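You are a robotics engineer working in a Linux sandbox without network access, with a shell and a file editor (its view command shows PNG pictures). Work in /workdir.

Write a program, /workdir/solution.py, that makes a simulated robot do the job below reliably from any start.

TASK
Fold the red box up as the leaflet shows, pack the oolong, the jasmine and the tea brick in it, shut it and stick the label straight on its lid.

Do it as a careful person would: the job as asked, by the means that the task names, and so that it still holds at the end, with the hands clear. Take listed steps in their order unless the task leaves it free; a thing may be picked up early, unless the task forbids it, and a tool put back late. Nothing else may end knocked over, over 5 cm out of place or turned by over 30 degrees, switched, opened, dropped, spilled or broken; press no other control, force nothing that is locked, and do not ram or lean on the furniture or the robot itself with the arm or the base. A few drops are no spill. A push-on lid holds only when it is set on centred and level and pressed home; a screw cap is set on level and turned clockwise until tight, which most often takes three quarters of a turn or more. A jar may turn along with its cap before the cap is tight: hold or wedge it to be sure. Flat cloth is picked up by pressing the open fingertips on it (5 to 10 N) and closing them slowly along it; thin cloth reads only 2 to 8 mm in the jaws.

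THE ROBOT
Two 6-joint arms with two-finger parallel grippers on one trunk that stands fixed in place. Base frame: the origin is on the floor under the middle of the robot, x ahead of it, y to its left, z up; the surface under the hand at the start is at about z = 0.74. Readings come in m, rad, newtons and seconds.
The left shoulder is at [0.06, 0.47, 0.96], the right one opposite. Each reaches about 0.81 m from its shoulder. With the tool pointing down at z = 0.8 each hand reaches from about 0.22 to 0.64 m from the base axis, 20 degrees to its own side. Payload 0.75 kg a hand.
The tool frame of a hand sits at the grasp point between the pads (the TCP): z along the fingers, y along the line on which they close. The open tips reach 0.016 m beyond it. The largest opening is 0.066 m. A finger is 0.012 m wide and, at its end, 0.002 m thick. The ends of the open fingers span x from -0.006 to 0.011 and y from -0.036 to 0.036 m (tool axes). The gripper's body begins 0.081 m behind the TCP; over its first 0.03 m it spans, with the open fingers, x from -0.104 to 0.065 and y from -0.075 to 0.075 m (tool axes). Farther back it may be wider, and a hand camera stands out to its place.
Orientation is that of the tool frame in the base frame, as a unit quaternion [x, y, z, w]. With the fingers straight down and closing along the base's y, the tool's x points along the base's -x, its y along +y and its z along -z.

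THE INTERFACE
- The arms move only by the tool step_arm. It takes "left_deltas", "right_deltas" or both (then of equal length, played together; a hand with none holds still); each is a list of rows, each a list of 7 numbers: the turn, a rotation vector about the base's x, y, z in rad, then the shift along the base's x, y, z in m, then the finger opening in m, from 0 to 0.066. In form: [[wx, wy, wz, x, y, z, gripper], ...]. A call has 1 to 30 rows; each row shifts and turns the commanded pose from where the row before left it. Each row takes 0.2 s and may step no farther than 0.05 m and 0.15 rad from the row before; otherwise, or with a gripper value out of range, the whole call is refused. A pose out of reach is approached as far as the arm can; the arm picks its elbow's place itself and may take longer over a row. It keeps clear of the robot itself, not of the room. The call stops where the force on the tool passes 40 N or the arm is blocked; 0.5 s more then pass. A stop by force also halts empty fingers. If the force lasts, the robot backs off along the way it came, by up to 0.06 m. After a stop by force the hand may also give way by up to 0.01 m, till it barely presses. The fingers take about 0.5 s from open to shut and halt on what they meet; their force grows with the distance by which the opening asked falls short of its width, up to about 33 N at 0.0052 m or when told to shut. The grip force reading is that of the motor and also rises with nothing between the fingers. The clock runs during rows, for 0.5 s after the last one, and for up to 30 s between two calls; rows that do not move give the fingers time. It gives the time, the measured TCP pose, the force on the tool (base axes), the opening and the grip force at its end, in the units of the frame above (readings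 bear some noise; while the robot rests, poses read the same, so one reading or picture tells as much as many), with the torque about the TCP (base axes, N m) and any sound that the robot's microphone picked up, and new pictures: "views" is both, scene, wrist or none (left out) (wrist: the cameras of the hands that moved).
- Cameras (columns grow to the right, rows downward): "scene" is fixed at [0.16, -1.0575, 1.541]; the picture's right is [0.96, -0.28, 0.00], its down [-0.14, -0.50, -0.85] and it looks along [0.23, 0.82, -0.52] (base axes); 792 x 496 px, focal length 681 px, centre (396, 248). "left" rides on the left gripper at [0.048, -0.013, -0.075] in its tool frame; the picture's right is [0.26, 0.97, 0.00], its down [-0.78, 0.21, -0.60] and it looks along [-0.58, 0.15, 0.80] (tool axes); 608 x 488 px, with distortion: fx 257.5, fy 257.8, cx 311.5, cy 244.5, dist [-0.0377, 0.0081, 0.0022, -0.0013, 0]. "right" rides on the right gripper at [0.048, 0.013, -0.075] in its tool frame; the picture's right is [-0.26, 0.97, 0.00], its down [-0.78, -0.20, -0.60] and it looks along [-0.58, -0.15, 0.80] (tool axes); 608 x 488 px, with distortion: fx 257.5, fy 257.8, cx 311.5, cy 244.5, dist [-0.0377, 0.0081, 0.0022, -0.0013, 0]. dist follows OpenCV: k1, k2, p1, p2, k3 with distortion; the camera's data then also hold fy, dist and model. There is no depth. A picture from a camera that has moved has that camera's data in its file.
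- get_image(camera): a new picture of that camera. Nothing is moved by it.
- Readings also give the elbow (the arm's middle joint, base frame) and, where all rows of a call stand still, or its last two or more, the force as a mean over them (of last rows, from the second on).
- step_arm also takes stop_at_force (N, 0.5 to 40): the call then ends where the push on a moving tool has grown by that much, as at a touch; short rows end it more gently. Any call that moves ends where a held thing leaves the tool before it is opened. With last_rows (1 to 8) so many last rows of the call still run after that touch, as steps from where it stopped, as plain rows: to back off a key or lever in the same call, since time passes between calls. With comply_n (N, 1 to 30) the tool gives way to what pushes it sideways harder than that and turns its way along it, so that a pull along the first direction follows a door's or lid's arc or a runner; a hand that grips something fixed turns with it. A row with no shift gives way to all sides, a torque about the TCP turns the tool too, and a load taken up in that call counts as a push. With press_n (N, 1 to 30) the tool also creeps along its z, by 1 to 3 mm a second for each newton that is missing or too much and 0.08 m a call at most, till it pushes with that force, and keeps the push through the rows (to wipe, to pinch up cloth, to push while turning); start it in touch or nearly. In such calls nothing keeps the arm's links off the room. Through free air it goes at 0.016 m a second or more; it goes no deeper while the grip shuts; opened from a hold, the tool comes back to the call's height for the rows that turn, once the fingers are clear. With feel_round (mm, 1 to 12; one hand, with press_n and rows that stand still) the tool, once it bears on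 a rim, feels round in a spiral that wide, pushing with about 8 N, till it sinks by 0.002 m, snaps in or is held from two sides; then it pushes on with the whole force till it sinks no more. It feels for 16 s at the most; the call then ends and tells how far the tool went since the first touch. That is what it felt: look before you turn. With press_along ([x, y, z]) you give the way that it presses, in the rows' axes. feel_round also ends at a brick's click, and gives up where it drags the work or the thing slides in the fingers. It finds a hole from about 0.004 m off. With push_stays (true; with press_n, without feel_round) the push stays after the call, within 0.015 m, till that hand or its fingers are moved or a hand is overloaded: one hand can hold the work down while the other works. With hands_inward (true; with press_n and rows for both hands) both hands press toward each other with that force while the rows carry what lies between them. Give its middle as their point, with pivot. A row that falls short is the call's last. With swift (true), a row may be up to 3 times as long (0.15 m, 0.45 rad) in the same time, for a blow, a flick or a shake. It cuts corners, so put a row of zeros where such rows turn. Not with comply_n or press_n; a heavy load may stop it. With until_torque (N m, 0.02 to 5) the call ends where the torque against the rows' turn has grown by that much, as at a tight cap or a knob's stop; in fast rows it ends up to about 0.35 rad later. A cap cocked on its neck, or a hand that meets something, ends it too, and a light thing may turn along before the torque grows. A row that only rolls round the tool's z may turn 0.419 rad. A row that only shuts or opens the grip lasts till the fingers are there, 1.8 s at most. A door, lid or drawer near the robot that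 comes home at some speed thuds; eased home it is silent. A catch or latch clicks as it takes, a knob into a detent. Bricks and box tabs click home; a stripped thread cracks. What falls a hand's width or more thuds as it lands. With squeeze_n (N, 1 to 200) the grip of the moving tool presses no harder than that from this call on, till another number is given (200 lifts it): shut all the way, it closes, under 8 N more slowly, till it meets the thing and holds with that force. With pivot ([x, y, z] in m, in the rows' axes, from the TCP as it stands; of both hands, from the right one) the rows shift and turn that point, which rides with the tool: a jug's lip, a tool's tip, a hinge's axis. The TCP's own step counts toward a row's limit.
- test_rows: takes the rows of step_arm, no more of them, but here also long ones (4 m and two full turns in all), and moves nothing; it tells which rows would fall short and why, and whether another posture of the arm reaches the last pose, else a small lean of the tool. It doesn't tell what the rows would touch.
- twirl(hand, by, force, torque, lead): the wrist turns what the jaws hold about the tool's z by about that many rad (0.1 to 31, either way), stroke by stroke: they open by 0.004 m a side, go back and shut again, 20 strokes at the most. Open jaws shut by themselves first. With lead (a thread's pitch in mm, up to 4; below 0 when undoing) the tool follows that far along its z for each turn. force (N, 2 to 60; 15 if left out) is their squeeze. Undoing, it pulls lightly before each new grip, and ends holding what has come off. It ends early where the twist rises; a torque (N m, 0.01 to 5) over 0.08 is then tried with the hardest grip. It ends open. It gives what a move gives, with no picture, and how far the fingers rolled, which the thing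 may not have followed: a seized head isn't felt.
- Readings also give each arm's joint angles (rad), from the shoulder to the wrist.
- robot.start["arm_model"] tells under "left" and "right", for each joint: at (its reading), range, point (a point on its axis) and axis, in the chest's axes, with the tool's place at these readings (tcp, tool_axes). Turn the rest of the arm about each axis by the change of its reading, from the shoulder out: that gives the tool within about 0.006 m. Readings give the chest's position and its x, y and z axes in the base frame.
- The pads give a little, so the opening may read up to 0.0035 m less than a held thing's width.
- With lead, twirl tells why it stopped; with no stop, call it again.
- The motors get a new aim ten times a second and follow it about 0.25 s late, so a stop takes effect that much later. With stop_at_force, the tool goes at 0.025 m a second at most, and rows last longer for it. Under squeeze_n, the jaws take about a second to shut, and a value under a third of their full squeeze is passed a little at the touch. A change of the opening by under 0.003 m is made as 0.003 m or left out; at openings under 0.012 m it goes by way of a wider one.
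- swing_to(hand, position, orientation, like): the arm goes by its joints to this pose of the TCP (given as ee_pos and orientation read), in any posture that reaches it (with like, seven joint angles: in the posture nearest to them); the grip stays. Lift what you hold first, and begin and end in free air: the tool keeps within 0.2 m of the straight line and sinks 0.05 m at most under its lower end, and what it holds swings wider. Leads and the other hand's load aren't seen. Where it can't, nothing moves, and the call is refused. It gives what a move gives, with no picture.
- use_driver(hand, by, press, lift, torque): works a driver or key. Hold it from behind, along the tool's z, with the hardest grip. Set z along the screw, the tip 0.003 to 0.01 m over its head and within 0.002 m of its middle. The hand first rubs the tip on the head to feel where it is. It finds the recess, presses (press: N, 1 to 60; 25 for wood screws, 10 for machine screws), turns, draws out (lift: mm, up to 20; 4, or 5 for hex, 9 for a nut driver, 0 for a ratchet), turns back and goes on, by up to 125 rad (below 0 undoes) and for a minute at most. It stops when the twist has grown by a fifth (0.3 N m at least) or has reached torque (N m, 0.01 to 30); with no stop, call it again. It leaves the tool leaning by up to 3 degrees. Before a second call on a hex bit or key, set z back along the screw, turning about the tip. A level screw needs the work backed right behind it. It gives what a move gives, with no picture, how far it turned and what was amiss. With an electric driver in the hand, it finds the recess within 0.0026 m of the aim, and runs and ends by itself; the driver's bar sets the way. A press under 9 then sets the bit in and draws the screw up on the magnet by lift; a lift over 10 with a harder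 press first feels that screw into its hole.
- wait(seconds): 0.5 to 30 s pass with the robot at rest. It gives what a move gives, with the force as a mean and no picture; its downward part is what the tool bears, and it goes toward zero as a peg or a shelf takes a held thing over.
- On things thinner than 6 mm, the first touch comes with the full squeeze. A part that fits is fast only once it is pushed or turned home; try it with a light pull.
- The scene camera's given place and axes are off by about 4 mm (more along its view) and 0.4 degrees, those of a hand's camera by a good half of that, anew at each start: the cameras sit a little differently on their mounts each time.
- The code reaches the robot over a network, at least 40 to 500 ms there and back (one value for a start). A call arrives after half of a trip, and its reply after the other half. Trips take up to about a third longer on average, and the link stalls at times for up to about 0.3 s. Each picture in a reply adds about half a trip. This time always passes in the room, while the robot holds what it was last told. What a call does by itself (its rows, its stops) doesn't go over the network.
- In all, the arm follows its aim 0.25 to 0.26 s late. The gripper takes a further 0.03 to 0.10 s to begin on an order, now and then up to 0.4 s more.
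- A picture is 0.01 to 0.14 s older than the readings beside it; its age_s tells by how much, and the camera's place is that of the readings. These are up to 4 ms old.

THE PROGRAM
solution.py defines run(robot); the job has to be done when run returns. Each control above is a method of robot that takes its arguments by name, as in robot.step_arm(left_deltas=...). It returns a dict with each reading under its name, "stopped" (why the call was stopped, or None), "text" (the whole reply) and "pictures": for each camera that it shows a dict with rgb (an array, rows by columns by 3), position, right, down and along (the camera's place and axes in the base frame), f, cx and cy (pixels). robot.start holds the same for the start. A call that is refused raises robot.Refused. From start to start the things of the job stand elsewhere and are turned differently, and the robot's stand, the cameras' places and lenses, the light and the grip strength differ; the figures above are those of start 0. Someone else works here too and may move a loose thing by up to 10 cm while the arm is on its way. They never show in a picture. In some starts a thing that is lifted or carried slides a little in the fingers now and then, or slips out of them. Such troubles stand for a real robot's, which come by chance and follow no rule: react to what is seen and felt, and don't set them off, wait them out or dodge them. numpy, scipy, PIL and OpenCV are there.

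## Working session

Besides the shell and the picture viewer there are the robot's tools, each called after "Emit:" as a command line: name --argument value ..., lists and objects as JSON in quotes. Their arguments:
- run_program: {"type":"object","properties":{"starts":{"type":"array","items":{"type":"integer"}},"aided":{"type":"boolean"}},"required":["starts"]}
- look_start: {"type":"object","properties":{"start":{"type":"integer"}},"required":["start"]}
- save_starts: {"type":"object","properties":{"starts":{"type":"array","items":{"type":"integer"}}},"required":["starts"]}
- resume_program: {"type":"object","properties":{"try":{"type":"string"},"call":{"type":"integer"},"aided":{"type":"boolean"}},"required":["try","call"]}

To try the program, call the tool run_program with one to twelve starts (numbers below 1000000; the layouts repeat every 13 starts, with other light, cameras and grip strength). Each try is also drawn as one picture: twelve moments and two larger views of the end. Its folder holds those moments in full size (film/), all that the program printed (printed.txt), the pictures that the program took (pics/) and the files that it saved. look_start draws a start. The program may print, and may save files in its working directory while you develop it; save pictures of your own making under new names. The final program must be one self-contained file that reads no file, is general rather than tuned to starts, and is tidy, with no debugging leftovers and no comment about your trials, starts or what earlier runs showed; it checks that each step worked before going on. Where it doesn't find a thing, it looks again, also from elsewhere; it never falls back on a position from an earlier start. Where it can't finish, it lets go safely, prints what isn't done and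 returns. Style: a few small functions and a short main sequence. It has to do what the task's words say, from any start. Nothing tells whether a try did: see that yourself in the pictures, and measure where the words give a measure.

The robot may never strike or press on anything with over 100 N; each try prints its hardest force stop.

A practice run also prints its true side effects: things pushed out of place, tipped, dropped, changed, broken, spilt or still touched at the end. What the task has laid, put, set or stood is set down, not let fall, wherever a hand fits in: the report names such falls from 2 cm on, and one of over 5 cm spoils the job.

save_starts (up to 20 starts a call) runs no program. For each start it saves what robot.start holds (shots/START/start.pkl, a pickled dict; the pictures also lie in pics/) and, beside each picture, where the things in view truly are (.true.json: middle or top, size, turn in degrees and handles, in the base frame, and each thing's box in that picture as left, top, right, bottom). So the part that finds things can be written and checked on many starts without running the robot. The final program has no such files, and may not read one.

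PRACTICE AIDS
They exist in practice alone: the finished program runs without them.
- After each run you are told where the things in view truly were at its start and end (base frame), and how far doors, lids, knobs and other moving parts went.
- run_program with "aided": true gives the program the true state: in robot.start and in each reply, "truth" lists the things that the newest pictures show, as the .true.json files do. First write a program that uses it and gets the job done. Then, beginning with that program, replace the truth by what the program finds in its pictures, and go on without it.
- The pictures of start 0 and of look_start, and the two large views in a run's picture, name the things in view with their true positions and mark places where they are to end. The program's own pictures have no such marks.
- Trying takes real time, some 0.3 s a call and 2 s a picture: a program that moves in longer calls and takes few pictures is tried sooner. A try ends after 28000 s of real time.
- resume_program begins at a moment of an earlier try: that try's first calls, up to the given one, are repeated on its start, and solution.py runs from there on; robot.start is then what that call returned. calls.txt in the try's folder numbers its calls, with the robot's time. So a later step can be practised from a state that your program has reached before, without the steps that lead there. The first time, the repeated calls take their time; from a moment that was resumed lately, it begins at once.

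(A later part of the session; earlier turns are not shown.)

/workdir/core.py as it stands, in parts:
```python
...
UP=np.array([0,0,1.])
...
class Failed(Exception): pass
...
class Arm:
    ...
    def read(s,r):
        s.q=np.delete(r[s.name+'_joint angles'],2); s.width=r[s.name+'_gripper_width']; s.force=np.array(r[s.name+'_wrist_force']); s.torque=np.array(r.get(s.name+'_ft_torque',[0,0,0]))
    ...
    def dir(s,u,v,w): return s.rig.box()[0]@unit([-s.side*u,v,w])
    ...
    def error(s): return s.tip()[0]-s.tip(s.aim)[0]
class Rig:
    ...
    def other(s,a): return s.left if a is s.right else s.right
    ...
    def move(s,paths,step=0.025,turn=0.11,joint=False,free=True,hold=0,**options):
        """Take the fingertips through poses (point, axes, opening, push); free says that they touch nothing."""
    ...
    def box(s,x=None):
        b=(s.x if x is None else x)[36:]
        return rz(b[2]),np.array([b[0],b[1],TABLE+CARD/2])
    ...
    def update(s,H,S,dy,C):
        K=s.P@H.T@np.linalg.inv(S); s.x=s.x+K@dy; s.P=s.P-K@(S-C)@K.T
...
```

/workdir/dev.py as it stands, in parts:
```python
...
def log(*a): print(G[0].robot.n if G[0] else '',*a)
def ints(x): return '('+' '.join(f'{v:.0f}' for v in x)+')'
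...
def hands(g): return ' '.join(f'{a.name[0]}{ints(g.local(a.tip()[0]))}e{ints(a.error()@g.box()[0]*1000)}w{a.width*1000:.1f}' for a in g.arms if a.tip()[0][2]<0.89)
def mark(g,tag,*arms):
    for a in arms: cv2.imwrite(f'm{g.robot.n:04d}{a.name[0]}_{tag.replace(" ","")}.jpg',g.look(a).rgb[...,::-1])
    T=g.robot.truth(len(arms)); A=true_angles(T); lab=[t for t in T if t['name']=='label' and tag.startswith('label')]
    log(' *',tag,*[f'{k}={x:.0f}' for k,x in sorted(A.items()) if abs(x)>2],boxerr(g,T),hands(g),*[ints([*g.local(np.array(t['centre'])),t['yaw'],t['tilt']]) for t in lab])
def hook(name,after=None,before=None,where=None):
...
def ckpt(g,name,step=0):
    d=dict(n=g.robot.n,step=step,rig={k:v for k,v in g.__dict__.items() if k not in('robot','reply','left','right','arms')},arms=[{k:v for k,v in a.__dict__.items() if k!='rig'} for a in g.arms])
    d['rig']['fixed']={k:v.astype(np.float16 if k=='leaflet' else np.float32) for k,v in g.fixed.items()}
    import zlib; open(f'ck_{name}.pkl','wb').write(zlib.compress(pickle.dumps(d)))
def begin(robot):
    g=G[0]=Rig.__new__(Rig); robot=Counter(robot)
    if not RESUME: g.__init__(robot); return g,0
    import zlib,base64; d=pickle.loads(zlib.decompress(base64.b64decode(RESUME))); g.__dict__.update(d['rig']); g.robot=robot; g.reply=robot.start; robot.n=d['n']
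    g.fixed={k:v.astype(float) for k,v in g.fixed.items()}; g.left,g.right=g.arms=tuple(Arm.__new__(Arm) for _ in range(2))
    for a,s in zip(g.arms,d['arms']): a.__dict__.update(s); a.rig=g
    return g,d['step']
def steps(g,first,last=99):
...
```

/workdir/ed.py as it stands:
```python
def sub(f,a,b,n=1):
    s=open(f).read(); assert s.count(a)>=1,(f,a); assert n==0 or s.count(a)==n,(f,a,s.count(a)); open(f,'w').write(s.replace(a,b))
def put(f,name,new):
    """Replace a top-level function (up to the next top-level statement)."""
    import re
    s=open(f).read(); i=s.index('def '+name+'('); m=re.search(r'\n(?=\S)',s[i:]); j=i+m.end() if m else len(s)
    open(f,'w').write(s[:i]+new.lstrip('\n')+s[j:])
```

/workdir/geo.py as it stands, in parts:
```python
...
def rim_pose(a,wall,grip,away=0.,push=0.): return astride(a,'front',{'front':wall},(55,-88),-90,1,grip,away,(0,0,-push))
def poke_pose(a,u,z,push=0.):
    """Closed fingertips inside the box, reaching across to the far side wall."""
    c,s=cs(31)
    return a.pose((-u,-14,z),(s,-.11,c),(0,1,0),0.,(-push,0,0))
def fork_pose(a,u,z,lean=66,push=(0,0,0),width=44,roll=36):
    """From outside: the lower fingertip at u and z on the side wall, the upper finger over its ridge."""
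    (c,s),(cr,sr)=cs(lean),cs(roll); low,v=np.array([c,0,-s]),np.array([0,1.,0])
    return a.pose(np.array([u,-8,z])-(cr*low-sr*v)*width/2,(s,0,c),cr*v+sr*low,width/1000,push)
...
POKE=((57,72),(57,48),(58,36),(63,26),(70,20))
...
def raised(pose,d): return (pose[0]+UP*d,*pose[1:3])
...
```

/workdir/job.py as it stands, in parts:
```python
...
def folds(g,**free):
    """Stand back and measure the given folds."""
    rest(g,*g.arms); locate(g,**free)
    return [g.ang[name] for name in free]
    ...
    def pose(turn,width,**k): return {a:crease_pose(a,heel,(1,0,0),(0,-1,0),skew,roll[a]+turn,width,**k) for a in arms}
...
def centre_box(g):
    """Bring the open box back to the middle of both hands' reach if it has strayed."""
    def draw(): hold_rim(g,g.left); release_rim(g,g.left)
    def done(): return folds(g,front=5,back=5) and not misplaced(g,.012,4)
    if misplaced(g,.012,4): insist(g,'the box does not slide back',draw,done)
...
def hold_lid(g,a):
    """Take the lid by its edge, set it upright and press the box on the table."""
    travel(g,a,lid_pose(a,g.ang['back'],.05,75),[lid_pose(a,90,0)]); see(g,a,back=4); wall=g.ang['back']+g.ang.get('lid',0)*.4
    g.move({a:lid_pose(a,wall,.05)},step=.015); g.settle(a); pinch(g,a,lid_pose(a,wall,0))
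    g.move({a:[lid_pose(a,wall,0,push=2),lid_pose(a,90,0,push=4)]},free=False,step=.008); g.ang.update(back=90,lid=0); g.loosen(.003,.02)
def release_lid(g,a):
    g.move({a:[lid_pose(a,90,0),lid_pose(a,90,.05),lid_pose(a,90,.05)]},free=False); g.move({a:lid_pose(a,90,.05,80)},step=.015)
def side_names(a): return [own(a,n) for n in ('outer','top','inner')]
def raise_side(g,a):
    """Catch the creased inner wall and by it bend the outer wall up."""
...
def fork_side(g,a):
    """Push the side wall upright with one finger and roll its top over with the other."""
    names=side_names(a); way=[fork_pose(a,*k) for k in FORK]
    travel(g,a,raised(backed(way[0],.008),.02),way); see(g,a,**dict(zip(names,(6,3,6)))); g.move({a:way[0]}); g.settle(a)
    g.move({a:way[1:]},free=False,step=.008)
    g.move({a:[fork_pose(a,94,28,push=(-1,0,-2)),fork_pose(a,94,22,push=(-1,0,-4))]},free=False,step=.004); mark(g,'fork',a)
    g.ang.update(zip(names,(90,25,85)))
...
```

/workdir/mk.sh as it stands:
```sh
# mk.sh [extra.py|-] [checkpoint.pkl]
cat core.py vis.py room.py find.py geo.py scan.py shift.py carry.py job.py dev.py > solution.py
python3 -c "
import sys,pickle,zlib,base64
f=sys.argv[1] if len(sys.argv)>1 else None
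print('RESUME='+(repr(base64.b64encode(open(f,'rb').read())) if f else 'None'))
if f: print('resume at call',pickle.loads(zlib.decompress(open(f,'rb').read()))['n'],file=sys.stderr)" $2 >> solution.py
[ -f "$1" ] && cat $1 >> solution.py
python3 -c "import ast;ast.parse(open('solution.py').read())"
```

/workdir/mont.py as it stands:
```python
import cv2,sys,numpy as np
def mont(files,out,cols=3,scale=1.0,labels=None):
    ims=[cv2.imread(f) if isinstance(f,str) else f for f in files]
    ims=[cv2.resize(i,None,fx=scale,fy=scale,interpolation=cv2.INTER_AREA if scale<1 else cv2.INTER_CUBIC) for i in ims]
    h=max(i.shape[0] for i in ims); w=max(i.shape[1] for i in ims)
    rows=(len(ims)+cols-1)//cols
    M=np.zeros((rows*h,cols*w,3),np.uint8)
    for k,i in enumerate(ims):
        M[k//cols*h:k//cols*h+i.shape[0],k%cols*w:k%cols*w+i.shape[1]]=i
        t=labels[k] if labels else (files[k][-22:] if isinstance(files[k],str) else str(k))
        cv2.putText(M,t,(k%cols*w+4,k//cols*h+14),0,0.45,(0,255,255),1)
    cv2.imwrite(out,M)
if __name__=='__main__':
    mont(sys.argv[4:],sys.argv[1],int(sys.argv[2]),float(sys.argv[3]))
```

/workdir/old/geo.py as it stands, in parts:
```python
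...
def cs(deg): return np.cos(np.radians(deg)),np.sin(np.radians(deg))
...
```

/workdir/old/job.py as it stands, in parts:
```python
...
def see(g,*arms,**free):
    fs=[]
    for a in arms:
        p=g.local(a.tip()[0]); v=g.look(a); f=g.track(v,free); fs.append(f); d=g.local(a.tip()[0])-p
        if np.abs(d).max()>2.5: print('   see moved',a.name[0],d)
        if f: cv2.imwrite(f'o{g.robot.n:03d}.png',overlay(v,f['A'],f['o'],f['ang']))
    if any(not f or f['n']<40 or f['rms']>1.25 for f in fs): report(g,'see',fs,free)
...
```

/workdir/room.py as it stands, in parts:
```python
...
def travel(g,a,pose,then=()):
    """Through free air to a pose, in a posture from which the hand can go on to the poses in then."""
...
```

```bash
cd /workdir && ls runs/064_start28/s0*; python3 mont.py v/a.png 3 1.1 $(ls runs/064_start28/s0*.jpg | tail -6); sed -n '1,14p' runs/064_start28/printed.txt | cut -c1-200
```

```text
runs/064_start28/s0363_run.jpg
runs/064_start28/s0365_latch_side.jpg
runs/064_start28/s0367_latch_side.jpg
runs/064_start28/s0369_latch_side.jpg
runs/064_start28/s0372_latch_side.jpg
runs/064_start28/s0374_latch_side.jpg
runs/064_start28/s0376_latch_side.jpg
runs/064_start28/s0378_run.jpg
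runs/064_start28/s0381_run.jpg
338  > raise_side right
349  * raised back=91 bearL=92 bearR=89 fearR=93 innerR=18 outerR=89 box(364 34 -95) err(2 2 1) l(-67 54 89)e(-1 -1 2)w2.0 r(90 -19 82)e(2 -1 -4)w2.0
352  > fork_side right
359  * fork back=90 bearL=92 bearR=93 fearR=93 innerR=98 outerR=91 topR=14 box(363 39 -96) err(3 -3 2) l(-71 54 87)e(-4 -1 -0)w2.0 r(87 7 42)e(0 2 4)w46.4
361  > latch_side right
362      l F(-8 -6 2) g22.4 l(57 -15 106)e(0 -1 4)w0.0 r(85 7 42)e(-2 2 4)w45.8
363  # run back=89 front=86 innerR=100 outerR=91 topR=13 box(364 41 -96) err(2 -5 2) l(57 -15 106)e(0 -1 4)w0.0 r(85 7 42)e(-2 2 4)w45.8
364      l F(-16 -6 7) g22.7 l(67 -6 21)e(-3 8 1)w0.0 r(85 6 41)e(-2 2 2)w46.1
365  # latch_side back=87 front=86 innerR=130 outerR=90 topR=36 box(364 41 -96) err(2 -5 2) tilt3 l(67 -6 21)e(-3 8 1)w0.0 r(85 6 41)e(-2 2 2)w46.1
366      r F(9 -0 10) g5.8 l F(-21 -6 5) g23.0 l(72 -6 19)e(-8 8 -5)w0.0 r(86 6 39)e(-0 1 1)w46.7
367  # latch_side back=87 front=86 innerR=125 outerR=90 topR=49 box(365 40 -97) err(1 -4 3) tilt4 l(72 -6 19)e(-8 8 -5)w0.0 r(86 6 39)e(-0 1 1)w46.7
368 SOUND heard: click
368      r F(12 -2 21) g9.4 l F(-25 -10 15) g23.4 l(80 -7 16)e(-3 7 5)w0.0 r(89 6 34)e(3 1 0)w46.7
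369  # latch_side back=88 front=88 innerR=92 outerR=90 topR=88 box(363 37 -96) err(3 -1 2) tilt5 l(80 -7 16)e(-3 7 5)w0.0 r(89 6 34)e(3 1 0)w46.7
```

View /workdir/v/a.png

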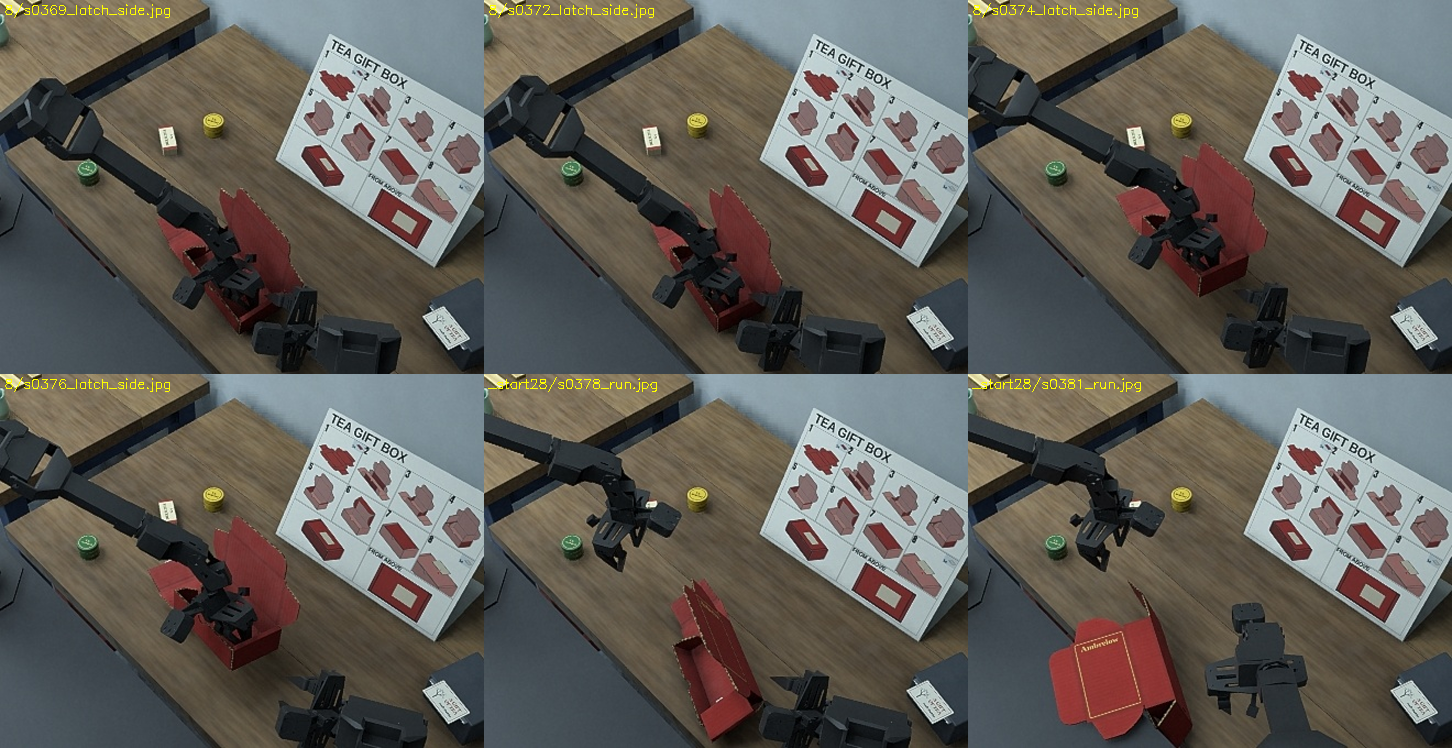

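```bash
cd /workdir && python3 - <<'E'
import cv2,glob
im=cv2.imread('runs/063_start33/film.png'); print(im.shape); cv2.imwrite('v/b.png',im[600:])
E
ls runs/063_start33/pics | tail -12 | tr '\n' ' '; python3 mont.py v/a.png 3 0.8 runs/063_start33/m0466r_press.jpg runs/063_start33/o0475.jpg; grep -n "def latch_side" -B1 -A22 old/job.py | cut -c1-220
```

```text
(1000, 1280, 3)
543_right.json 543_right.png 550_left.json 550_left.png 551_right.json 551_right.png 552_left.json 552_left.png 553_right.json 553_right.png 554_scene.json 554_scene.png 161-    g.ang.update(zip(names,(90,25,85)))
162:def latch_side(g,a):
163-    b=g.other(a); way=[poke_pose(b,*k) for k in POKE]
164-    travel(g,b,raised(way[0],.03),way); g.move({b:way},free=False,step=.007); g.clicks=0; truth(g,'in',b)
165-    for down,side in ((10,1),(10,1),(11,2),(13,1),(13,3)):
166-        g.move({a:fork_pose(a,94,21,push=(-side,0,-4)),b:poke_pose(b,80,24,side)},free=False,step=.004); truth(g,'near',b)
167-        g.move({a:fork_pose(a,93,18,push=(-side,0,-down)),b:poke_pose(b,83,11,side)},free=False,step=.002,hold=1); truth(g,'press',b)
168-        if g.clicks: break
169-        g.move({b:[poke_pose(b,76,13),poke_pose(b,74,24)],a:fork_pose(a,94,20,push=(0,0,-down))},free=False,step=.004)
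170-    g.move({b:poke_pose(b,74,16),a:fork_pose(a,95,20,push=(0,0,-4))},free=False)
171-    g.move({b:[way[-1],way[1],raised(way[0],.04)]},free=False,step=.015); g.move({a:[fork_pose(a,99,30),fork_pose(a,150,55)]},free=False)
172-    g.ang.update(zip([own(a,n) for n in ('outer','top','inner')],(89.5,93,86)))
173-def pack(g,a,name):
174-    x=g.things[name]; l,w,h=SIZE[name]; z=h-.014 if l==w else .008; others=np.vstack([p for n,p in g.fixed.items() if n!=name])
175-    ways=np.radians(range(0,360,20)) if l==w else x[2]+np.array([0,np.pi])
176-    way=max(ways,key=lambda y:merit(a,[held_pose(x,k,y,OPEN) for k in (z,z+.06)],others))
177-    travel(g,a,held_pose(x,z+.05,way,OPEN)); g.move({a:held_pose(x,z,way,OPEN)},step=.012); g.settle(a)
178-    g.move({a:held_pose(x,z,way,0)},free=False,hold=4,squeeze_n=20); print('  width',a.width); del g.fixed[name]
179-    g.move({a:held_pose(x,z+.07,way,0)},free=False,step=.015); a.load=l/2+.005
180-    def over(dz,grip=0): return held_pose(g.at(*SLOTS[name],0),z+CARD+dz,g.x[38]-np.pi/2,grip)
181-    def front(dz): return held_pose(g.at(SLOTS[name][0],-35),z+dz,g.x[38]-np.pi/2,0)
182-    travel(g,a,front(.085),[over(.085),over(0)]); see(g,a); g.move({a:[over(.07),over(.055)]}); g.settle(a); truth(g,'over',a); print('  width',a.width)
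183-    g.move({a:over(-.001)},free=False,step=.01,hold=1); loose=a.width+.008
184-    g.move({a:over(-.001,loose)},free=False,hold=2,squeeze_n=200); g.move({a:over(.06,loose)},step=.015); a.load=0; truth(g,'set',a)
```

View /workdir/v/b.png

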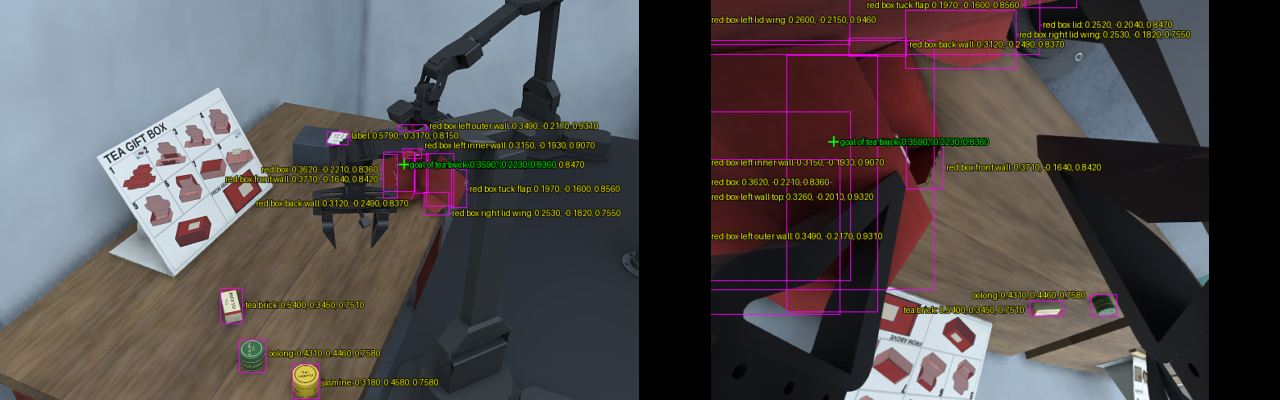

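View /workdir/v/a.png

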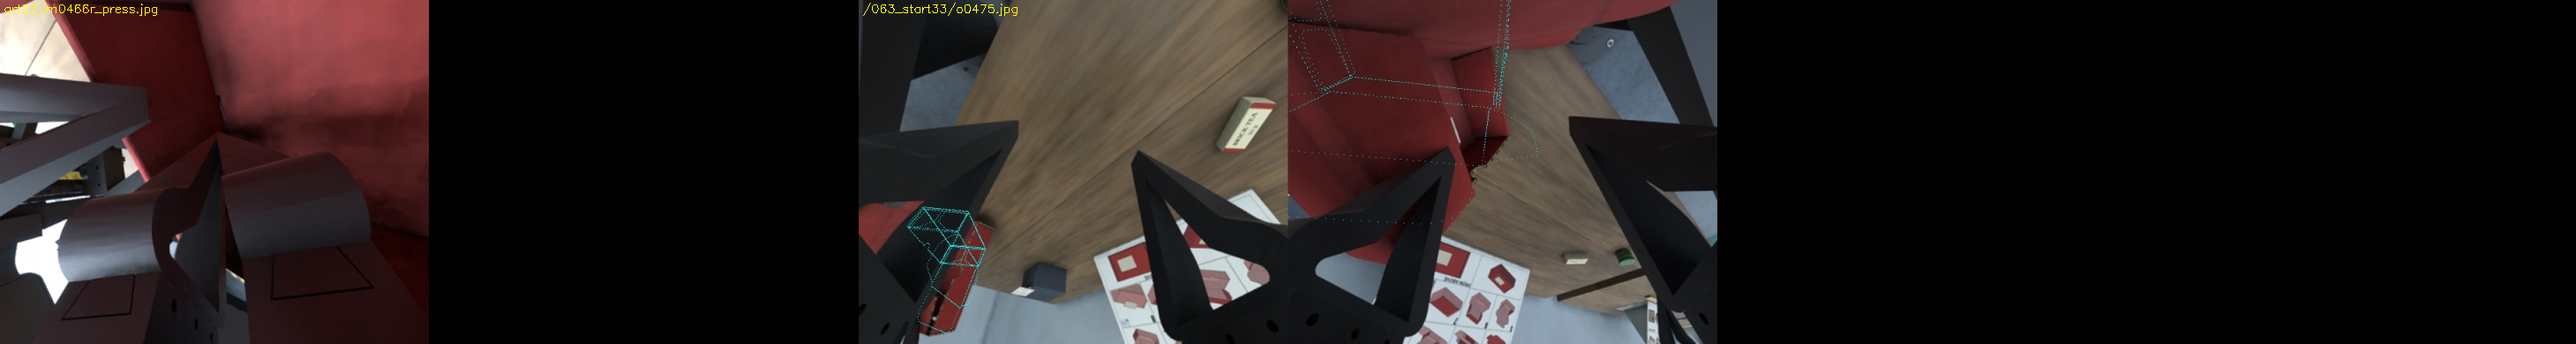

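```bash
cd /workdir
python3 - <<'E'
exec(open('/workdir/ed.py').read())
put('geo.py','poke_pose','''
def poke_pose(a,u,z,push=0.):
    """A fingertip inside the box at u and z, reaching across to the far side wall."""
    c,s=cs(31)
    return a.pose((3*c-u,-14,z+3*s),(s,-.11,c),(0,1,0),.006,(-push,0,0))
''')
put('job.py','latch_side','''
def latch_side(g,a):
    """Press the ridge down while the other hand eases the inner wall home, until its tabs click."""
    b=g.other(a); way=[poke_pose(b,*k) for k in POKE]
    travel(g,b,raised(way[0],.03),way); see(g,b); g.move({b:way},free=False,step=.007); mark(g,'bent',b)
    for down in (10,11,12,13):
        g.move({a:fork_pose(a,94,18,push=(-1,0,-down)),b:poke_pose(b,71,14)},free=False,step=.002,hold=1); mark(g,'down',b)
        for u in range(74,90,3):
            g.move({b:poke_pose(b,u,13)},free=False,step=.002); mark(g,'press',b)
            if g.clicks or b.error()@b.dir(1,0,0)>.005: break
        if g.clicks: break
        g.move({b:[poke_pose(b,68,14),poke_pose(b,68,22),poke_pose(b,72,22)]},free=False,step=.005)
    g.move({b:poke_pose(b,50,15)},free=False,step=.006); mark(g,'back',b)
    g.move({b:poke_pose(b,50,100)},free=False,step=.015); mark(g,'up',a)
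    g.move({a:[fork_pose(a,95,20),fork_pose(a,99,30),fork_pose(a,150,55)]},free=False)
    g.ang.update(zip(side_names(a),(89.5,93,86) if g.clicks else (62,30,65)))
''')
E
cat > e.py <<'E'
def run(robot):
    g,k=begin(robot); L,R=g.arms; g.clicks=0
    latch_side(g,R); folds(g,back=5,front=5); centre_box(g); g.clicks=0; ckpt(g,'one',5)
    hold_lid(g,R); raise_side(g,L); fork_side(g,L); release_lid(g,R); ckpt(g,'fork',5); latch_side(g,L); folds(g,back=5,front=5); centre_box(g); ckpt(g,'6',6); steps(g,99)
E
sed -i "s/for k,x in sorted(A.items()) if abs(x)>2\]/for k,x in sorted(A.items()) if abs(x)>2 and abs(x-90)>2.5]/" dev.py
sh mk.sh e.py runs/064_start28/ck_fork.pkl
```

```text
resume at call 361
```

```bash
cd /workdir && sed -i 's/(3\*c-u,-14,z+3\*s)/(3*c-u,-14,z-3*s)/' geo.py && sh mk.sh e.py runs/064_start28/ck_fork.pkl; head -2 runs/064_start28/calls.txt; tail -1 runs/064_start28/calls.txt
```

```text
1 3.6 s step_arm
2 4.1 s get_image
386 850.9 s get_imageresume at call 361
```

Emit:
resume_program --try "064_start28" --call 361 --aided true

```text
start 28: the program crashed; ended at 840 s after 24 calls; force stops 1, the hardest at 40 N; side effects: gift box right roll is still touched; gift box right inner is still touched; gift box front is still touched; gift box right dust is still touched; picture: runs/065_start28/film.png
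truly, at the start (base frame, m): red box middle [0.394, 0.049, 0.741], turned -100.0 degrees; oolong middle [0.266, 0.235, 0.758], turned 122.0 degrees; red box inside top [0.398, 0.048, 0.743], turned -100.0 degrees; jasmine middle [0.618, 0.382, 0.758], turned 112.0 degrees; tea brick middle [0.508, 0.286, 0.751], turned 75.0 degrees; label middle [0.549, -0.314, 0.815], turned -105.0 degrees; red box right outer wall middle [0.374, -0.069, 0.741], turned to -0.0 degrees (shut 90.0, open 0.0); red box right front ear middle [0.3, -0.049, 0.741], turned to -0.0 degrees (shut 90.0, open 0.0); red box right wall top middle [0.369, -0.097, 0.741], turned to -0.0 degrees (shut 90.0, open 0.0); red box right inner wall middle [0.364, -0.125, 0.741], turned to 0.0 degrees (shut 90.0, open 0.0); red box left inner wall middle [0.424, 0.222, 0.741], turned to 0.0 degrees (shut 90.0, open 0.0); red box right back ear middle [0.449, -0.075, 0.741], turned to 0.0 degrees (shut 90.0, open 0.0); red box front wall middle [0.318, 0.062, 0.741], turned to 0.0 degrees (shut 90.0, open 0.0); red box left wall top middle [0.419, 0.194, 0.741], turned to -0.0 degrees (shut 90.0, open 0.0); red box left outer wall middle [0.414, 0.166, 0.741], turned to -0.0 degrees (shut 90.0, open 0.0); red box left front ear middle [0.338, 0.172, 0.741], turned to -0.0 degrees (shut 90.0, open 0.0)
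truly, at the end (base frame, m): red box middle [0.346, 0.053, 0.754], turned -100.0 degrees; oolong middle [0.322, 0.454, 0.758], turned 117.0 degrees; jasmine middle [0.618, 0.382, 0.758], turned 112.0 degrees; tea brick middle [0.516, 0.422, 0.751], turned 59.0 degrees; label middle [0.549, -0.314, 0.815], turned -105.0 degrees; red box right wall top middle [0.332, -0.041, 0.796], turned to 82.9 degrees (shut 90.0, open 0.0); red box right outer wall middle [0.33, -0.041, 0.77], turned to 89.5 degrees (shut 90.0, open 0.0); red box right inner wall middle [0.331, -0.034, 0.772], turned to 96.3 degrees (shut 90.0, open 0.0); red box right front ear middle [0.3, -0.032, 0.772], turned to 89.4 degrees (shut 90.0, open 0.0); red box right back ear middle [0.361, -0.043, 0.769], turned to 89.4 degrees (shut 90.0, open 0.0); red box right lid wing middle [0.389, -0.066, 0.842], turned to -4.6 degrees (shut 90.0, open 0.0); red box front wall middle [0.294, 0.06, 0.782], turned to 85.8 degrees (shut 90.0, open 0.0); red box back wall middle [0.399, 0.041, 0.777], turned to 86.7 degrees (shut 90.0, open 0.0); red box lid middle [0.406, 0.032, 0.851], turned to 0.1 degrees (shut 90.0, open 0.0); red box left front ear middle [0.331, 0.141, 0.79], turned to 98.5 degrees (shut 90.0, open 0.0); red box left back ear middle [0.393, 0.132, 0.787], turned to 92.3 degrees (shut 90.0, open 0.0)
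truly, parts that move: red box right outer wall turns from 90 (shut) to 0 (open) degrees: -0 at the start, -0 to 90.6 on the way, 89.5 at the end; red box right front ear turns from 90 (shut) to 0 (open) degrees: -0 at the start, -0 to 93.1 on the way, 89.4 at the end; red box right wall top turns from 90 (shut) to 0 (open) degrees: -0 at the start, -1.2 to 83.4 on the way, 82.9 at the end; red box right inner wall turns from 90 (shut) to 0 (open) degrees: 0 at the start, 0 to 129.9 on the way, 96.3 at the end; red box left inner wall turns from 90 (shut) to 0 (open) degrees: 0 at the start, 0 to 20.5 on the way, 20.5 at the end; red box right back ear turns from 90 (shut) to 0 (open) degrees: 0 at the start, 0 to 93.2 on the way, 89.4 at the end; red box front wall turns from 90 (shut) to 0 (open) degrees: 0 at the start, 0 to 86.3 on the way, 85.8 at the end; red box left wall top turns from 90 (shut) to 0 (open) degrees: -0 at the start, -0 to 0.4 on the way, 0.4 at the end
w47.6
373  * press back=86 fearL=98 front=86 innerR=111 topR=69 box(362 38 -96) err(4 -2 2) tilt9 l(74 -12 12)e(-3 2 1)w6.1 r(88 3 34)e(1 -2 -0)w47.6
375  * press back=86 fearL=98 front=86 innerR=107 topR=73 box(363 38 -97) err(3 -2 3) tilt8 l(76 -12 12)e(-4 2 0)w5.8 r(88 4 34)e(1 -1 -0)w47.6
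377  * press back=86 fearL=98 front=86 innerR=103 topR=77 box(364 37 -97) err(2 -1 3) tilt8 l(77 -11 12)e(-6 3 1)w5.5 r(88 3 34)e(2 -1 -0)w47.6
378 SOUND heard: click
380  * down back=86 fearL=98 front=86 innerR=98 topR=81 wingR=-2 box(358 42 -98) err(8 -6 4) tilt7 l(70 -19 11)e(2 -5 -2)w6.7 r(83 -5 33)e(-3 -10 -1)w47.0
382  * press back=86 fearL=98 front=86 innerR=98 topR=83 wingR=-2 box(358 41 -98) err(8 -5 4) tilt7 l(72 -18 11)e(0 -4 -1)w6.4 r(84 -4 33)e(-3 -9 -2)w47.3
384  * back back=87 fearL=98 front=86 innerR=96 topR=83 wingR=-6 box(350 51 -100) err(16 -15 6) tilt6 l(60 -30 11)e(13 -16 -3)w8.1 r(76 -17 34)e(-10 -22 -1)w47.6
385 STOPPED stopped in row 3 (left hand): the force on the tool passed its limit at 40 N (the readings are from after the 
385 FAILED in move from latch_side : stopped in row 3 (left hand): the force on the tool passed its limit at 40 N (the readings l(59 -35 14)e(0 0 0)w6.4 r(74 -18 36)e(-13 -23 1)w45.2
Traceback (most recent call last):
  File "solution.py", line 1289, in run
    latch_side(g,R); folds(g,back=5,front=5); centre_box(g); g.clicks=0; ckpt(g,'one',5)
    ~~~~~~~~~~^^^^^
  File "solution.py", line 1217, in new
    try: r=old(*a,**k)
           ~~~^^^^^^^^
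  File "solution.py", line 1085, in latch_side
    g.move({b:poke_pose(b,50,100)},free=False,step=.015); mark(g,'up',a)
    ~~~~~~^^^^^^^^^^^^^^^^^^^^^^^^^^^^^^^^^^^^^^^^^^^^^^
  File "solution.py", line 1283, in _snapping
    _move2(s,*a,**k)
    ~~~~~~^^^^^^^^^^
  File "solution.py", line 1247, in _loud
    try: _move(s,paths,*a,**k)
         ~~~~~^^^^^^^^^^^^^^^^
  File "solution.py", line 163, in move
    if why and ('left the tool' not in why or any(a.load for a in plans)): raise Failed(why)
                                                                           ^^^^^^^^^^^^^^^^^
<run_path>.Failed: stopped in row 3 (left hand): the force on the tool passed its limit at 40 N (the readings are from after the stop); the commanded pose is now the measured one
```

```bash
cd /workdir && head -30 runs/065_start28/printed.txt | cut -c1-200
```

```text
361  > latch_side right
363   see 0.94 l box(364 41 -96) err(2 -5 2)
365  * bent back=87 fearL=98 front=86 innerR=129 topR=38 box(364 41 -96) err(2 -5 2) tilt3 l(64 -9 23)e(-3 5 4)w6.4 r(85 6 40)e(-2 1 1)w46.1
367  * down back=86 fearL=98 front=86 innerR=119 topR=56 box(364 40 -97) err(2 -4 3) tilt9 l(69 -11 16)e(1 3 3)w6.7 r(87 4 35)e(1 -1 1)w47.0
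369  * press back=86 fearL=98 front=86 innerR=115 topR=61 box(364 40 -97) err(2 -4 3) tilt9 l(70 -11 15)e(-1 3 4)w6.7 r(87 4 35)e(0 -1 1)w47.0
371  * press back=86 fearL=98 front=86 innerR=115 topR=65 box(363 39 -97) err(3 -3 3) tilt9 l(73 -11 13)e(-1 3 1)w6.4 r(87 3 35)e(0 -2 0)w47.6
373  * press back=86 fearL=98 front=86 innerR=111 topR=69 box(362 38 -96) err(4 -2 2) tilt9 l(74 -12 12)e(-3 2 1)w6.1 r(88 3 34)e(1 -2 -0)w47.6
375  * press back=86 fearL=98 front=86 innerR=107 topR=73 box(363 38 -97) err(3 -2 3) tilt8 l(76 -12 12)e(-4 2 0)w5.8 r(88 4 34)e(1 -1 -0)w47.6
377  * press back=86 fearL=98 front=86 innerR=103 topR=77 box(364 37 -97) err(2 -1 3) tilt8 l(77 -11 12)e(-6 3 1)w5.5 r(88 3 34)e(2 -1 -0)w47.6
378 SOUND heard: click
380  * down back=86 fearL=98 front=86 innerR=98 topR=81 wingR=-2 box(358 42 -98) err(8 -6 4) tilt7 l(70 -19 11)e(2 -5 -2)w6.7 r(83 -5 33)e(-3 -10 -1)w47.0
382  * press back=86 fearL=98 front=86 innerR=98 topR=83 wingR=-2 box(358 41 -98) err(8 -5 4) tilt7 l(72 -18 11)e(0 -4 -1)w6.4 r(84 -4 33)e(-3 -9 -2)w47.3
384  * back back=87 fearL=98 front=86 innerR=96 topR=83 wingR=-6 box(350 51 -100) err(16 -15 6) tilt6 l(60 -30 11)e(13 -16 -3)w8.1 r(76 -17 34)e(-10 -22 -1)w47.6
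385 STOPPED stopped in row 3 (left hand): the force on the tool passed its limit at 40 N (the readings are from after the 
385 FAILED in move from latch_side : stopped in row 3 (left hand): the force on the tool passed its limit at 40 N (the readings l(59 -35 14)e(0 0 0)w6.4 r(74 -18 36)e(-13 -23 1)w45.2
Traceback (most recent call last):
  File "solution.py", line 1289, in run
    latch_side(g,R); folds(g,back=5,front=5); centre_box(g); g.clicks=0; ckpt(g,'one',5)
    ~~~~~~~~~~^^^^^
  File "solution.py", line 1217, in new
    try: r=old(*a,**k)
           ~~~^^^^^^^^
  File "solution.py", line 1085, in latch_side
    g.move({b:poke_pose(b,50,100)},free=False,step=.015); mark(g,'up',a)
    ~~~~~~^^^^^^^^^^^^^^^^^^^^^^^^^^^^^^^^^^^^^^^^^^^^^^
  File "solution.py", line 1283, in _snapping
```

```bash
cd /workdir && ls runs/065_start28/m*; python3 - <<'E'
import cv2,glob,numpy as np
fs=sorted(glob.glob('runs/065_start28/m*l_*.jpg')); fs=[fs[0],fs[1],fs[4],fs[-1]]
p=sorted(glob.glob('runs/065_start28/pics/*left.png')); print(p[:3])
ims=[cv2.imread(f) for f in [p[0],p[1]]+fs]
out=[]
for im in ims:
    c=im[60:400,150:560].astype(np.float32)/255; out.append(cv2.resize((c**.55*255).astype(np.uint8),None,fx=1.25,fy=1.25))
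cv2.imwrite('v/a.png',np.vstack([np.hstack(out[:3]),np.hstack(out[3:])]))
E
```

```text
runs/065_start28/m0364l_bent.jpg
runs/065_start28/m0366l_down.jpg
runs/065_start28/m0368l_press.jpg
runs/065_start28/m0370l_press.jpg
runs/065_start28/m0372l_press.jpg
runs/065_start28/m0374l_press.jpg
runs/065_start28/m0376l_press.jpg
runs/065_start28/m0379l_down.jpg
runs/065_start28/m0381l_press.jpg
runs/065_start28/m0383l_back.jpg
['runs/065_start28/pics/415_left.png', 'runs/065_start28/pics/418_left.png', 'runs/065_start28/pics/420_left.png']
```

View /workdir/v/a.png

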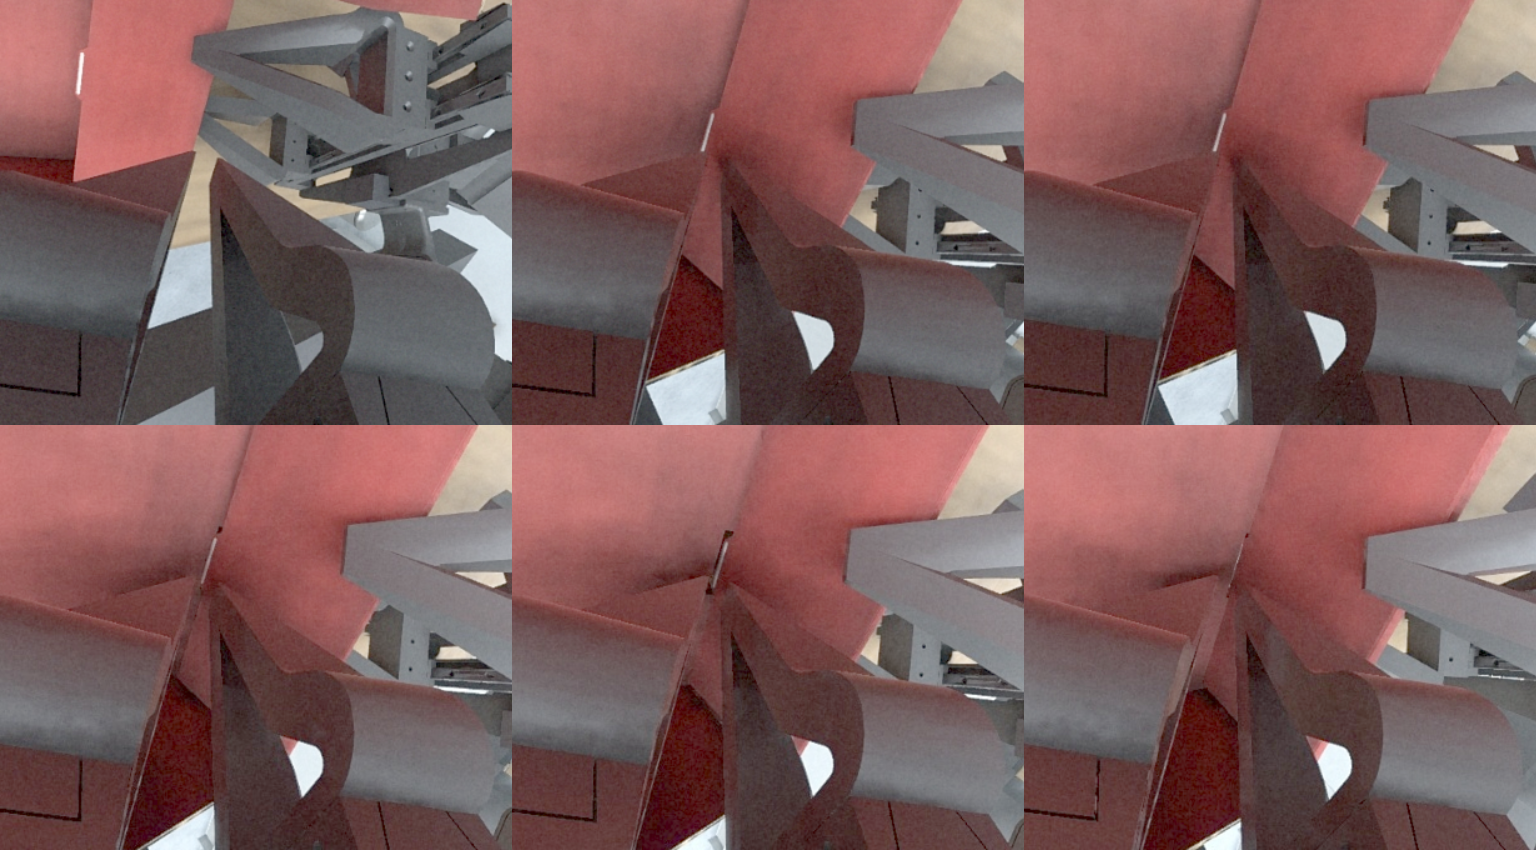

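```bash
cd /workdir && cat >> dev.py <<'E'
def trial(f):
    def run(robot):
        g,k=begin(robot)
        try: f(g,*g.arms)
        except Exception as e: log('GAVE UP',repr(e)[:150],[f'{f.name}:{f.lineno}' for f in traceback.extract_tb(e.__traceback__) if f.name not in('new','<lambda>','_loud','_snapping')][-3:])
        steps(g,99)
    return run
E
cat > e.py <<'E'
@trial
def run(g,b,a):
    g.clicks=0; way=[poke_pose(b,*k) for k in POKE]
    def st(tag): log(tag,hands(g),'F',ints(b.force@g.box()[0]),'g',g.robot.last['left_finger_force'])
    def test(u,z):
        g.move({b:poke_pose(b,u-14,z)},free=False,step=.004); st('  back'); mark(g,'t',b)
        if b.width>.0071 or b.error()@b.dir(-1,0,0)>.006: raise Failed('stuck')
    travel(g,b,raised(way[0],.03),way); g.move({b:way[0]}); st('free')
    g.move({b:way[:3]},free=False,step=.007); st('36'); test(58,36)
    g.move({b:way[2:4]},free=False,step=.007); st('26'); test(63,26)
    g.move({b:way[3:]},free=False,step=.007); st('20'); test(70,20)
    g.move({b:way[4]},free=False,step=.007)
    g.move({a:fork_pose(a,94,18,push=(-1,0,-10)),b:poke_pose(b,71,14)},free=False,step=.002,hold=1); st('down'); test(71,14)
    for u in range(74,90,3):
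        g.move({b:poke_pose(b,u,14)},free=False,step=.003); st(u); test(u,14)
E
sh mk.sh e.py runs/064_start28/ck_fork.pkl
```

```text
resume at call 361
```

Emit:
resume_program --try "064_start28" --call 361 --aided true

```text
start 28: the program ran to its end; ended at 859 s after 34 calls; force stops 1, the hardest at 40 N; side effects: gift box right side is still touched; gift box right roll is still touched; gift box right inner is still touched; gift box front is still touched; gift box right dust is still touched; picture: runs/066_start28/film.png
truly, at the start (base frame, m): red box middle [0.394, 0.049, 0.741], turned -100.0 degrees; oolong middle [0.266, 0.235, 0.758], turned 122.0 degrees; red box inside top [0.398, 0.048, 0.743], turned -100.0 degrees; jasmine middle [0.618, 0.382, 0.758], turned 112.0 degrees; tea brick middle [0.508, 0.286, 0.751], turned 75.0 degrees; label middle [0.549, -0.314, 0.815], turned -105.0 degrees; red box right outer wall middle [0.374, -0.069, 0.741], turned to -0.0 degrees (shut 90.0, open 0.0); red box right front ear middle [0.3, -0.049, 0.741], turned to -0.0 degrees (shut 90.0, open 0.0); red box right wall top middle [0.369, -0.097, 0.741], turned to -0.0 degrees (shut 90.0, open 0.0); red box right inner wall middle [0.364, -0.125, 0.741], turned to 0.0 degrees (shut 90.0, open 0.0); red box left inner wall middle [0.424, 0.222, 0.741], turned to 0.0 degrees (shut 90.0, open 0.0); red box right back ear middle [0.449, -0.075, 0.741], turned to 0.0 degrees (shut 90.0, open 0.0); red box front wall middle [0.318, 0.062, 0.741], turned to 0.0 degrees (shut 90.0, open 0.0); red box left wall top middle [0.419, 0.194, 0.741], turned to -0.0 degrees (shut 90.0, open 0.0); red box left outer wall middle [0.414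, 0.166, 0.741], turned to -0.0 degrees (shut 90.0, open 0.0); red box left front ear middle [0.338, 0.172, 0.741], turned to -0.0 degrees (shut 90.0, open 0.0)
truly, at the end (base frame, m): red box middle [0.379, 0.029, 0.742], turned -106.0 degrees; oolong middle [0.322, 0.454, 0.758], turned 117.0 degrees; red box inside top [0.383, 0.028, 0.743], turned -106.0 degrees; jasmine middle [0.618, 0.382, 0.758], turned 112.0 degrees; tea brick middle [0.516, 0.422, 0.751], turned 59.0 degrees; label middle [0.549, -0.314, 0.815], turned -105.0 degrees; red box right outer wall middle [0.353, -0.061, 0.767], turned to 88.7 degrees (shut 90.0, open 0.0); red box right wall top middle [0.354, -0.058, 0.793], turned to 81.5 degrees (shut 90.0, open 0.0); red box right inner wall middle [0.357, -0.049, 0.77], turned to 85.6 degrees (shut 90.0, open 0.0); red box right back ear middle [0.385, -0.066, 0.768], turned to 89.2 degrees (shut 90.0, open 0.0); red box front wall middle [0.327, 0.045, 0.767], turned to 82.5 degrees (shut 90.0, open 0.0); red box right lid wing middle [0.412, -0.085, 0.843], turned to -0.6 degrees (shut 90.0, open 0.0); red box back wall middle [0.431, 0.014, 0.767], turned to 83.4 degrees (shut 90.0, open 0.0); red box lid middle [0.439, 0.012, 0.842], turned to 0.7 degrees (shut 90.0, open 0.0); red box left front ear middle [0.372, 0.122, 0.768], turned to 98.5 degrees (shut 90.0, open 0.0); red box left back ear middle [0.435, 0.106, 0.768], turned to 92.3 degrees (shut 90.0, open 0.0)
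truly, parts that move: red box right outer wall turns from 90 (shut) to 0 (open) degrees: -0 at the start, -0 to 90.6 on the way, 88.7 at the end; red box right front ear turns from 90 (shut) to 0 (open) degrees: -0 at the start, -0 to 93 on the way, 93 at the end; red box right wall top turns from 90 (shut) to 0 (open) degrees: -0 at the start, -0 to 84 on the way, 81.5 at the end; red box right inner wall turns from 90 (shut) to 0 (open) degrees: 0 at the start, 0 to 138.7 on the way, 85.6 at the end; red box left inner wall turns from 90 (shut) to 0 (open) degrees: 0 at the start, 0 to 0 on the way, 0 at the end; red box right back ear turns from 90 (shut) to 0 (open) degrees: 0 at the start, 0 to 93 on the way, 89.2 at the end; red box front wall turns from 90 (shut) to 0 (open) degrees: 0 at the start, 0 to 86.1 on the way, 82.5 at the end; red box left wall top turns from 90 (shut) to 0 (open) degrees: -0 at the start, -0 to -0 on the way, -0 at the end
15)e(-1 4 2)w6.7 r(87 4 35)e(-0 -1 1)w47.6 F (-8 -5 6) g 0.2
375   back l(55 -12 15)e(0 2 3)w7.0 r(87 4 35)e(1 -1 1)w47.3 F (9 9 -4) g 0.0
376  * t back=85 fearL=98 front=84 innerR=96 topR=60 box(369 38 -100) err(-3 -2 6) tilt3 l(55 -12 15)e(0 2 3)w7.0 r(87 4 35)e(1 -1 1)w47.3
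377 74 l(68 -8 15)e(-3 6 3)w6.4 r(88 4 34)e(1 -1 -1)w47.0 F (-14 -8 5) g 0.1
378   back l(59 -12 17)e(2 2 4)w7.0 r(87 3 34)e(0 -2 -1)w47.3 F (8 7 -4) g 0.0
379  * t back=85 fearL=98 front=84 innerR=83 topR=77 box(369 38 -100) err(-3 -2 6) tilt5 l(59 -12 17)e(2 2 4)w7.0 r(87 3 34)e(0 -2 -1)w47.3
380 77 l(67 -7 13)e(-8 7 1)w5.2 r(89 4 32)e(2 -1 -2)w47.6 F (-26 -13 12) g 0.1
381   back l(61 -11 16)e(1 3 3)w7.0 r(89 3 32)e(2 -1 -2)w47.6 F (10 7 -6) g 0.0
382  * t back=85 fearL=98 front=84 innerR=83 topR=83 box(370 35 -101) err(-4 1 7) tilt4 l(61 -11 16)e(1 3 3)w7.0 r(89 3 32)e(2 -1 -2)w47.6
383 80 l(68 -6 14)e(-10 8 1)w4.6 r(90 5 32)e(3 0 -2)w48.1 F (-30 -14 14) g 0.0
384   back l(63 -10 16)e(0 4 3)w7.0 r(90 4 32)e(3 -1 -3)w48.1 F (10 10 -5) g 0.0
385  * t back=85 fearL=98 front=83 innerR=82 topR=84 box(372 34 -102) err(-6 2 8) tilt3 l(63 -10 16)e(0 4 3)w7.0 r(90 4 32)e(3 -1 -3)w48.1
386 83 l(69 -4 14)e(-11 10 2)w4.6 r(90 5 32)e(3 -0 -3)w48.4 F (-32 -14 16) g 0.2
387   back l(65 -8 15)e(-1 6 2)w7.0 r(89 5 33)e(3 -0 -2)w48.1 F (10 10 -6) g 0.2
388  * t back=85 fearL=98 front=82 innerR=83 topR=83 box(374 32 -103) err(-8 4 9) tilt2 l(65 -8 15)e(-1 6 2)w7.0 r(89 5 33)e(3 -0 -2)w48.1
389 86 l(71 -2 14)e(-12 12 2)w4.6 r(91 6 32)e(4 1 -2)w48.7 F (-18 -9 3) g 0.1
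390   back l(67 -5 15)e(-2 9 3)w6.7 r(90 4 32)e(3 -1 -2)w48.4 F (10 11 -5) g 0.1
391  * t back=84 fearL=98 front=82 innerR=84 topR=82 box(375 31 -104) err(-9 5 10) l(67 -5 15)e(-2 9 3)w6.7 r(90 4 32)e(3 -1 -2)w48.4
392 STOPPED stopped in row 6 (left hand): the force on the tool passed its limit at 40 N (the readings are from after the 
392 FAILED in move from run : stopped in row 6 (left hand): the force on the tool passed its limit at 40 N (the readings l(69 -2 13)e(0 0 0)w4.9 r(91 6 32)e(4 1 -2)w46.7
392 GAVE UP Failed('stopped in row 6 (left hand): the force on the tool passed its limit at 40 N (the readings are from after the stop); the commanded pose is now ['run:1289', 'run:1308', 'move:163']
392 DONE
395 END back=83 bearL=92 bearR=89 fearL=98 front=82 innerR=85 lid=1 outerR=89 topR=82 wingR=-1 box(379 29 -106) err(-13 7 12)
395 END oolon(-393 -172 18 -137 0) jasmi(-405 132 18 -142 0) tea b(-416 23 11 165 0) label(283 258 75 1 0)
```

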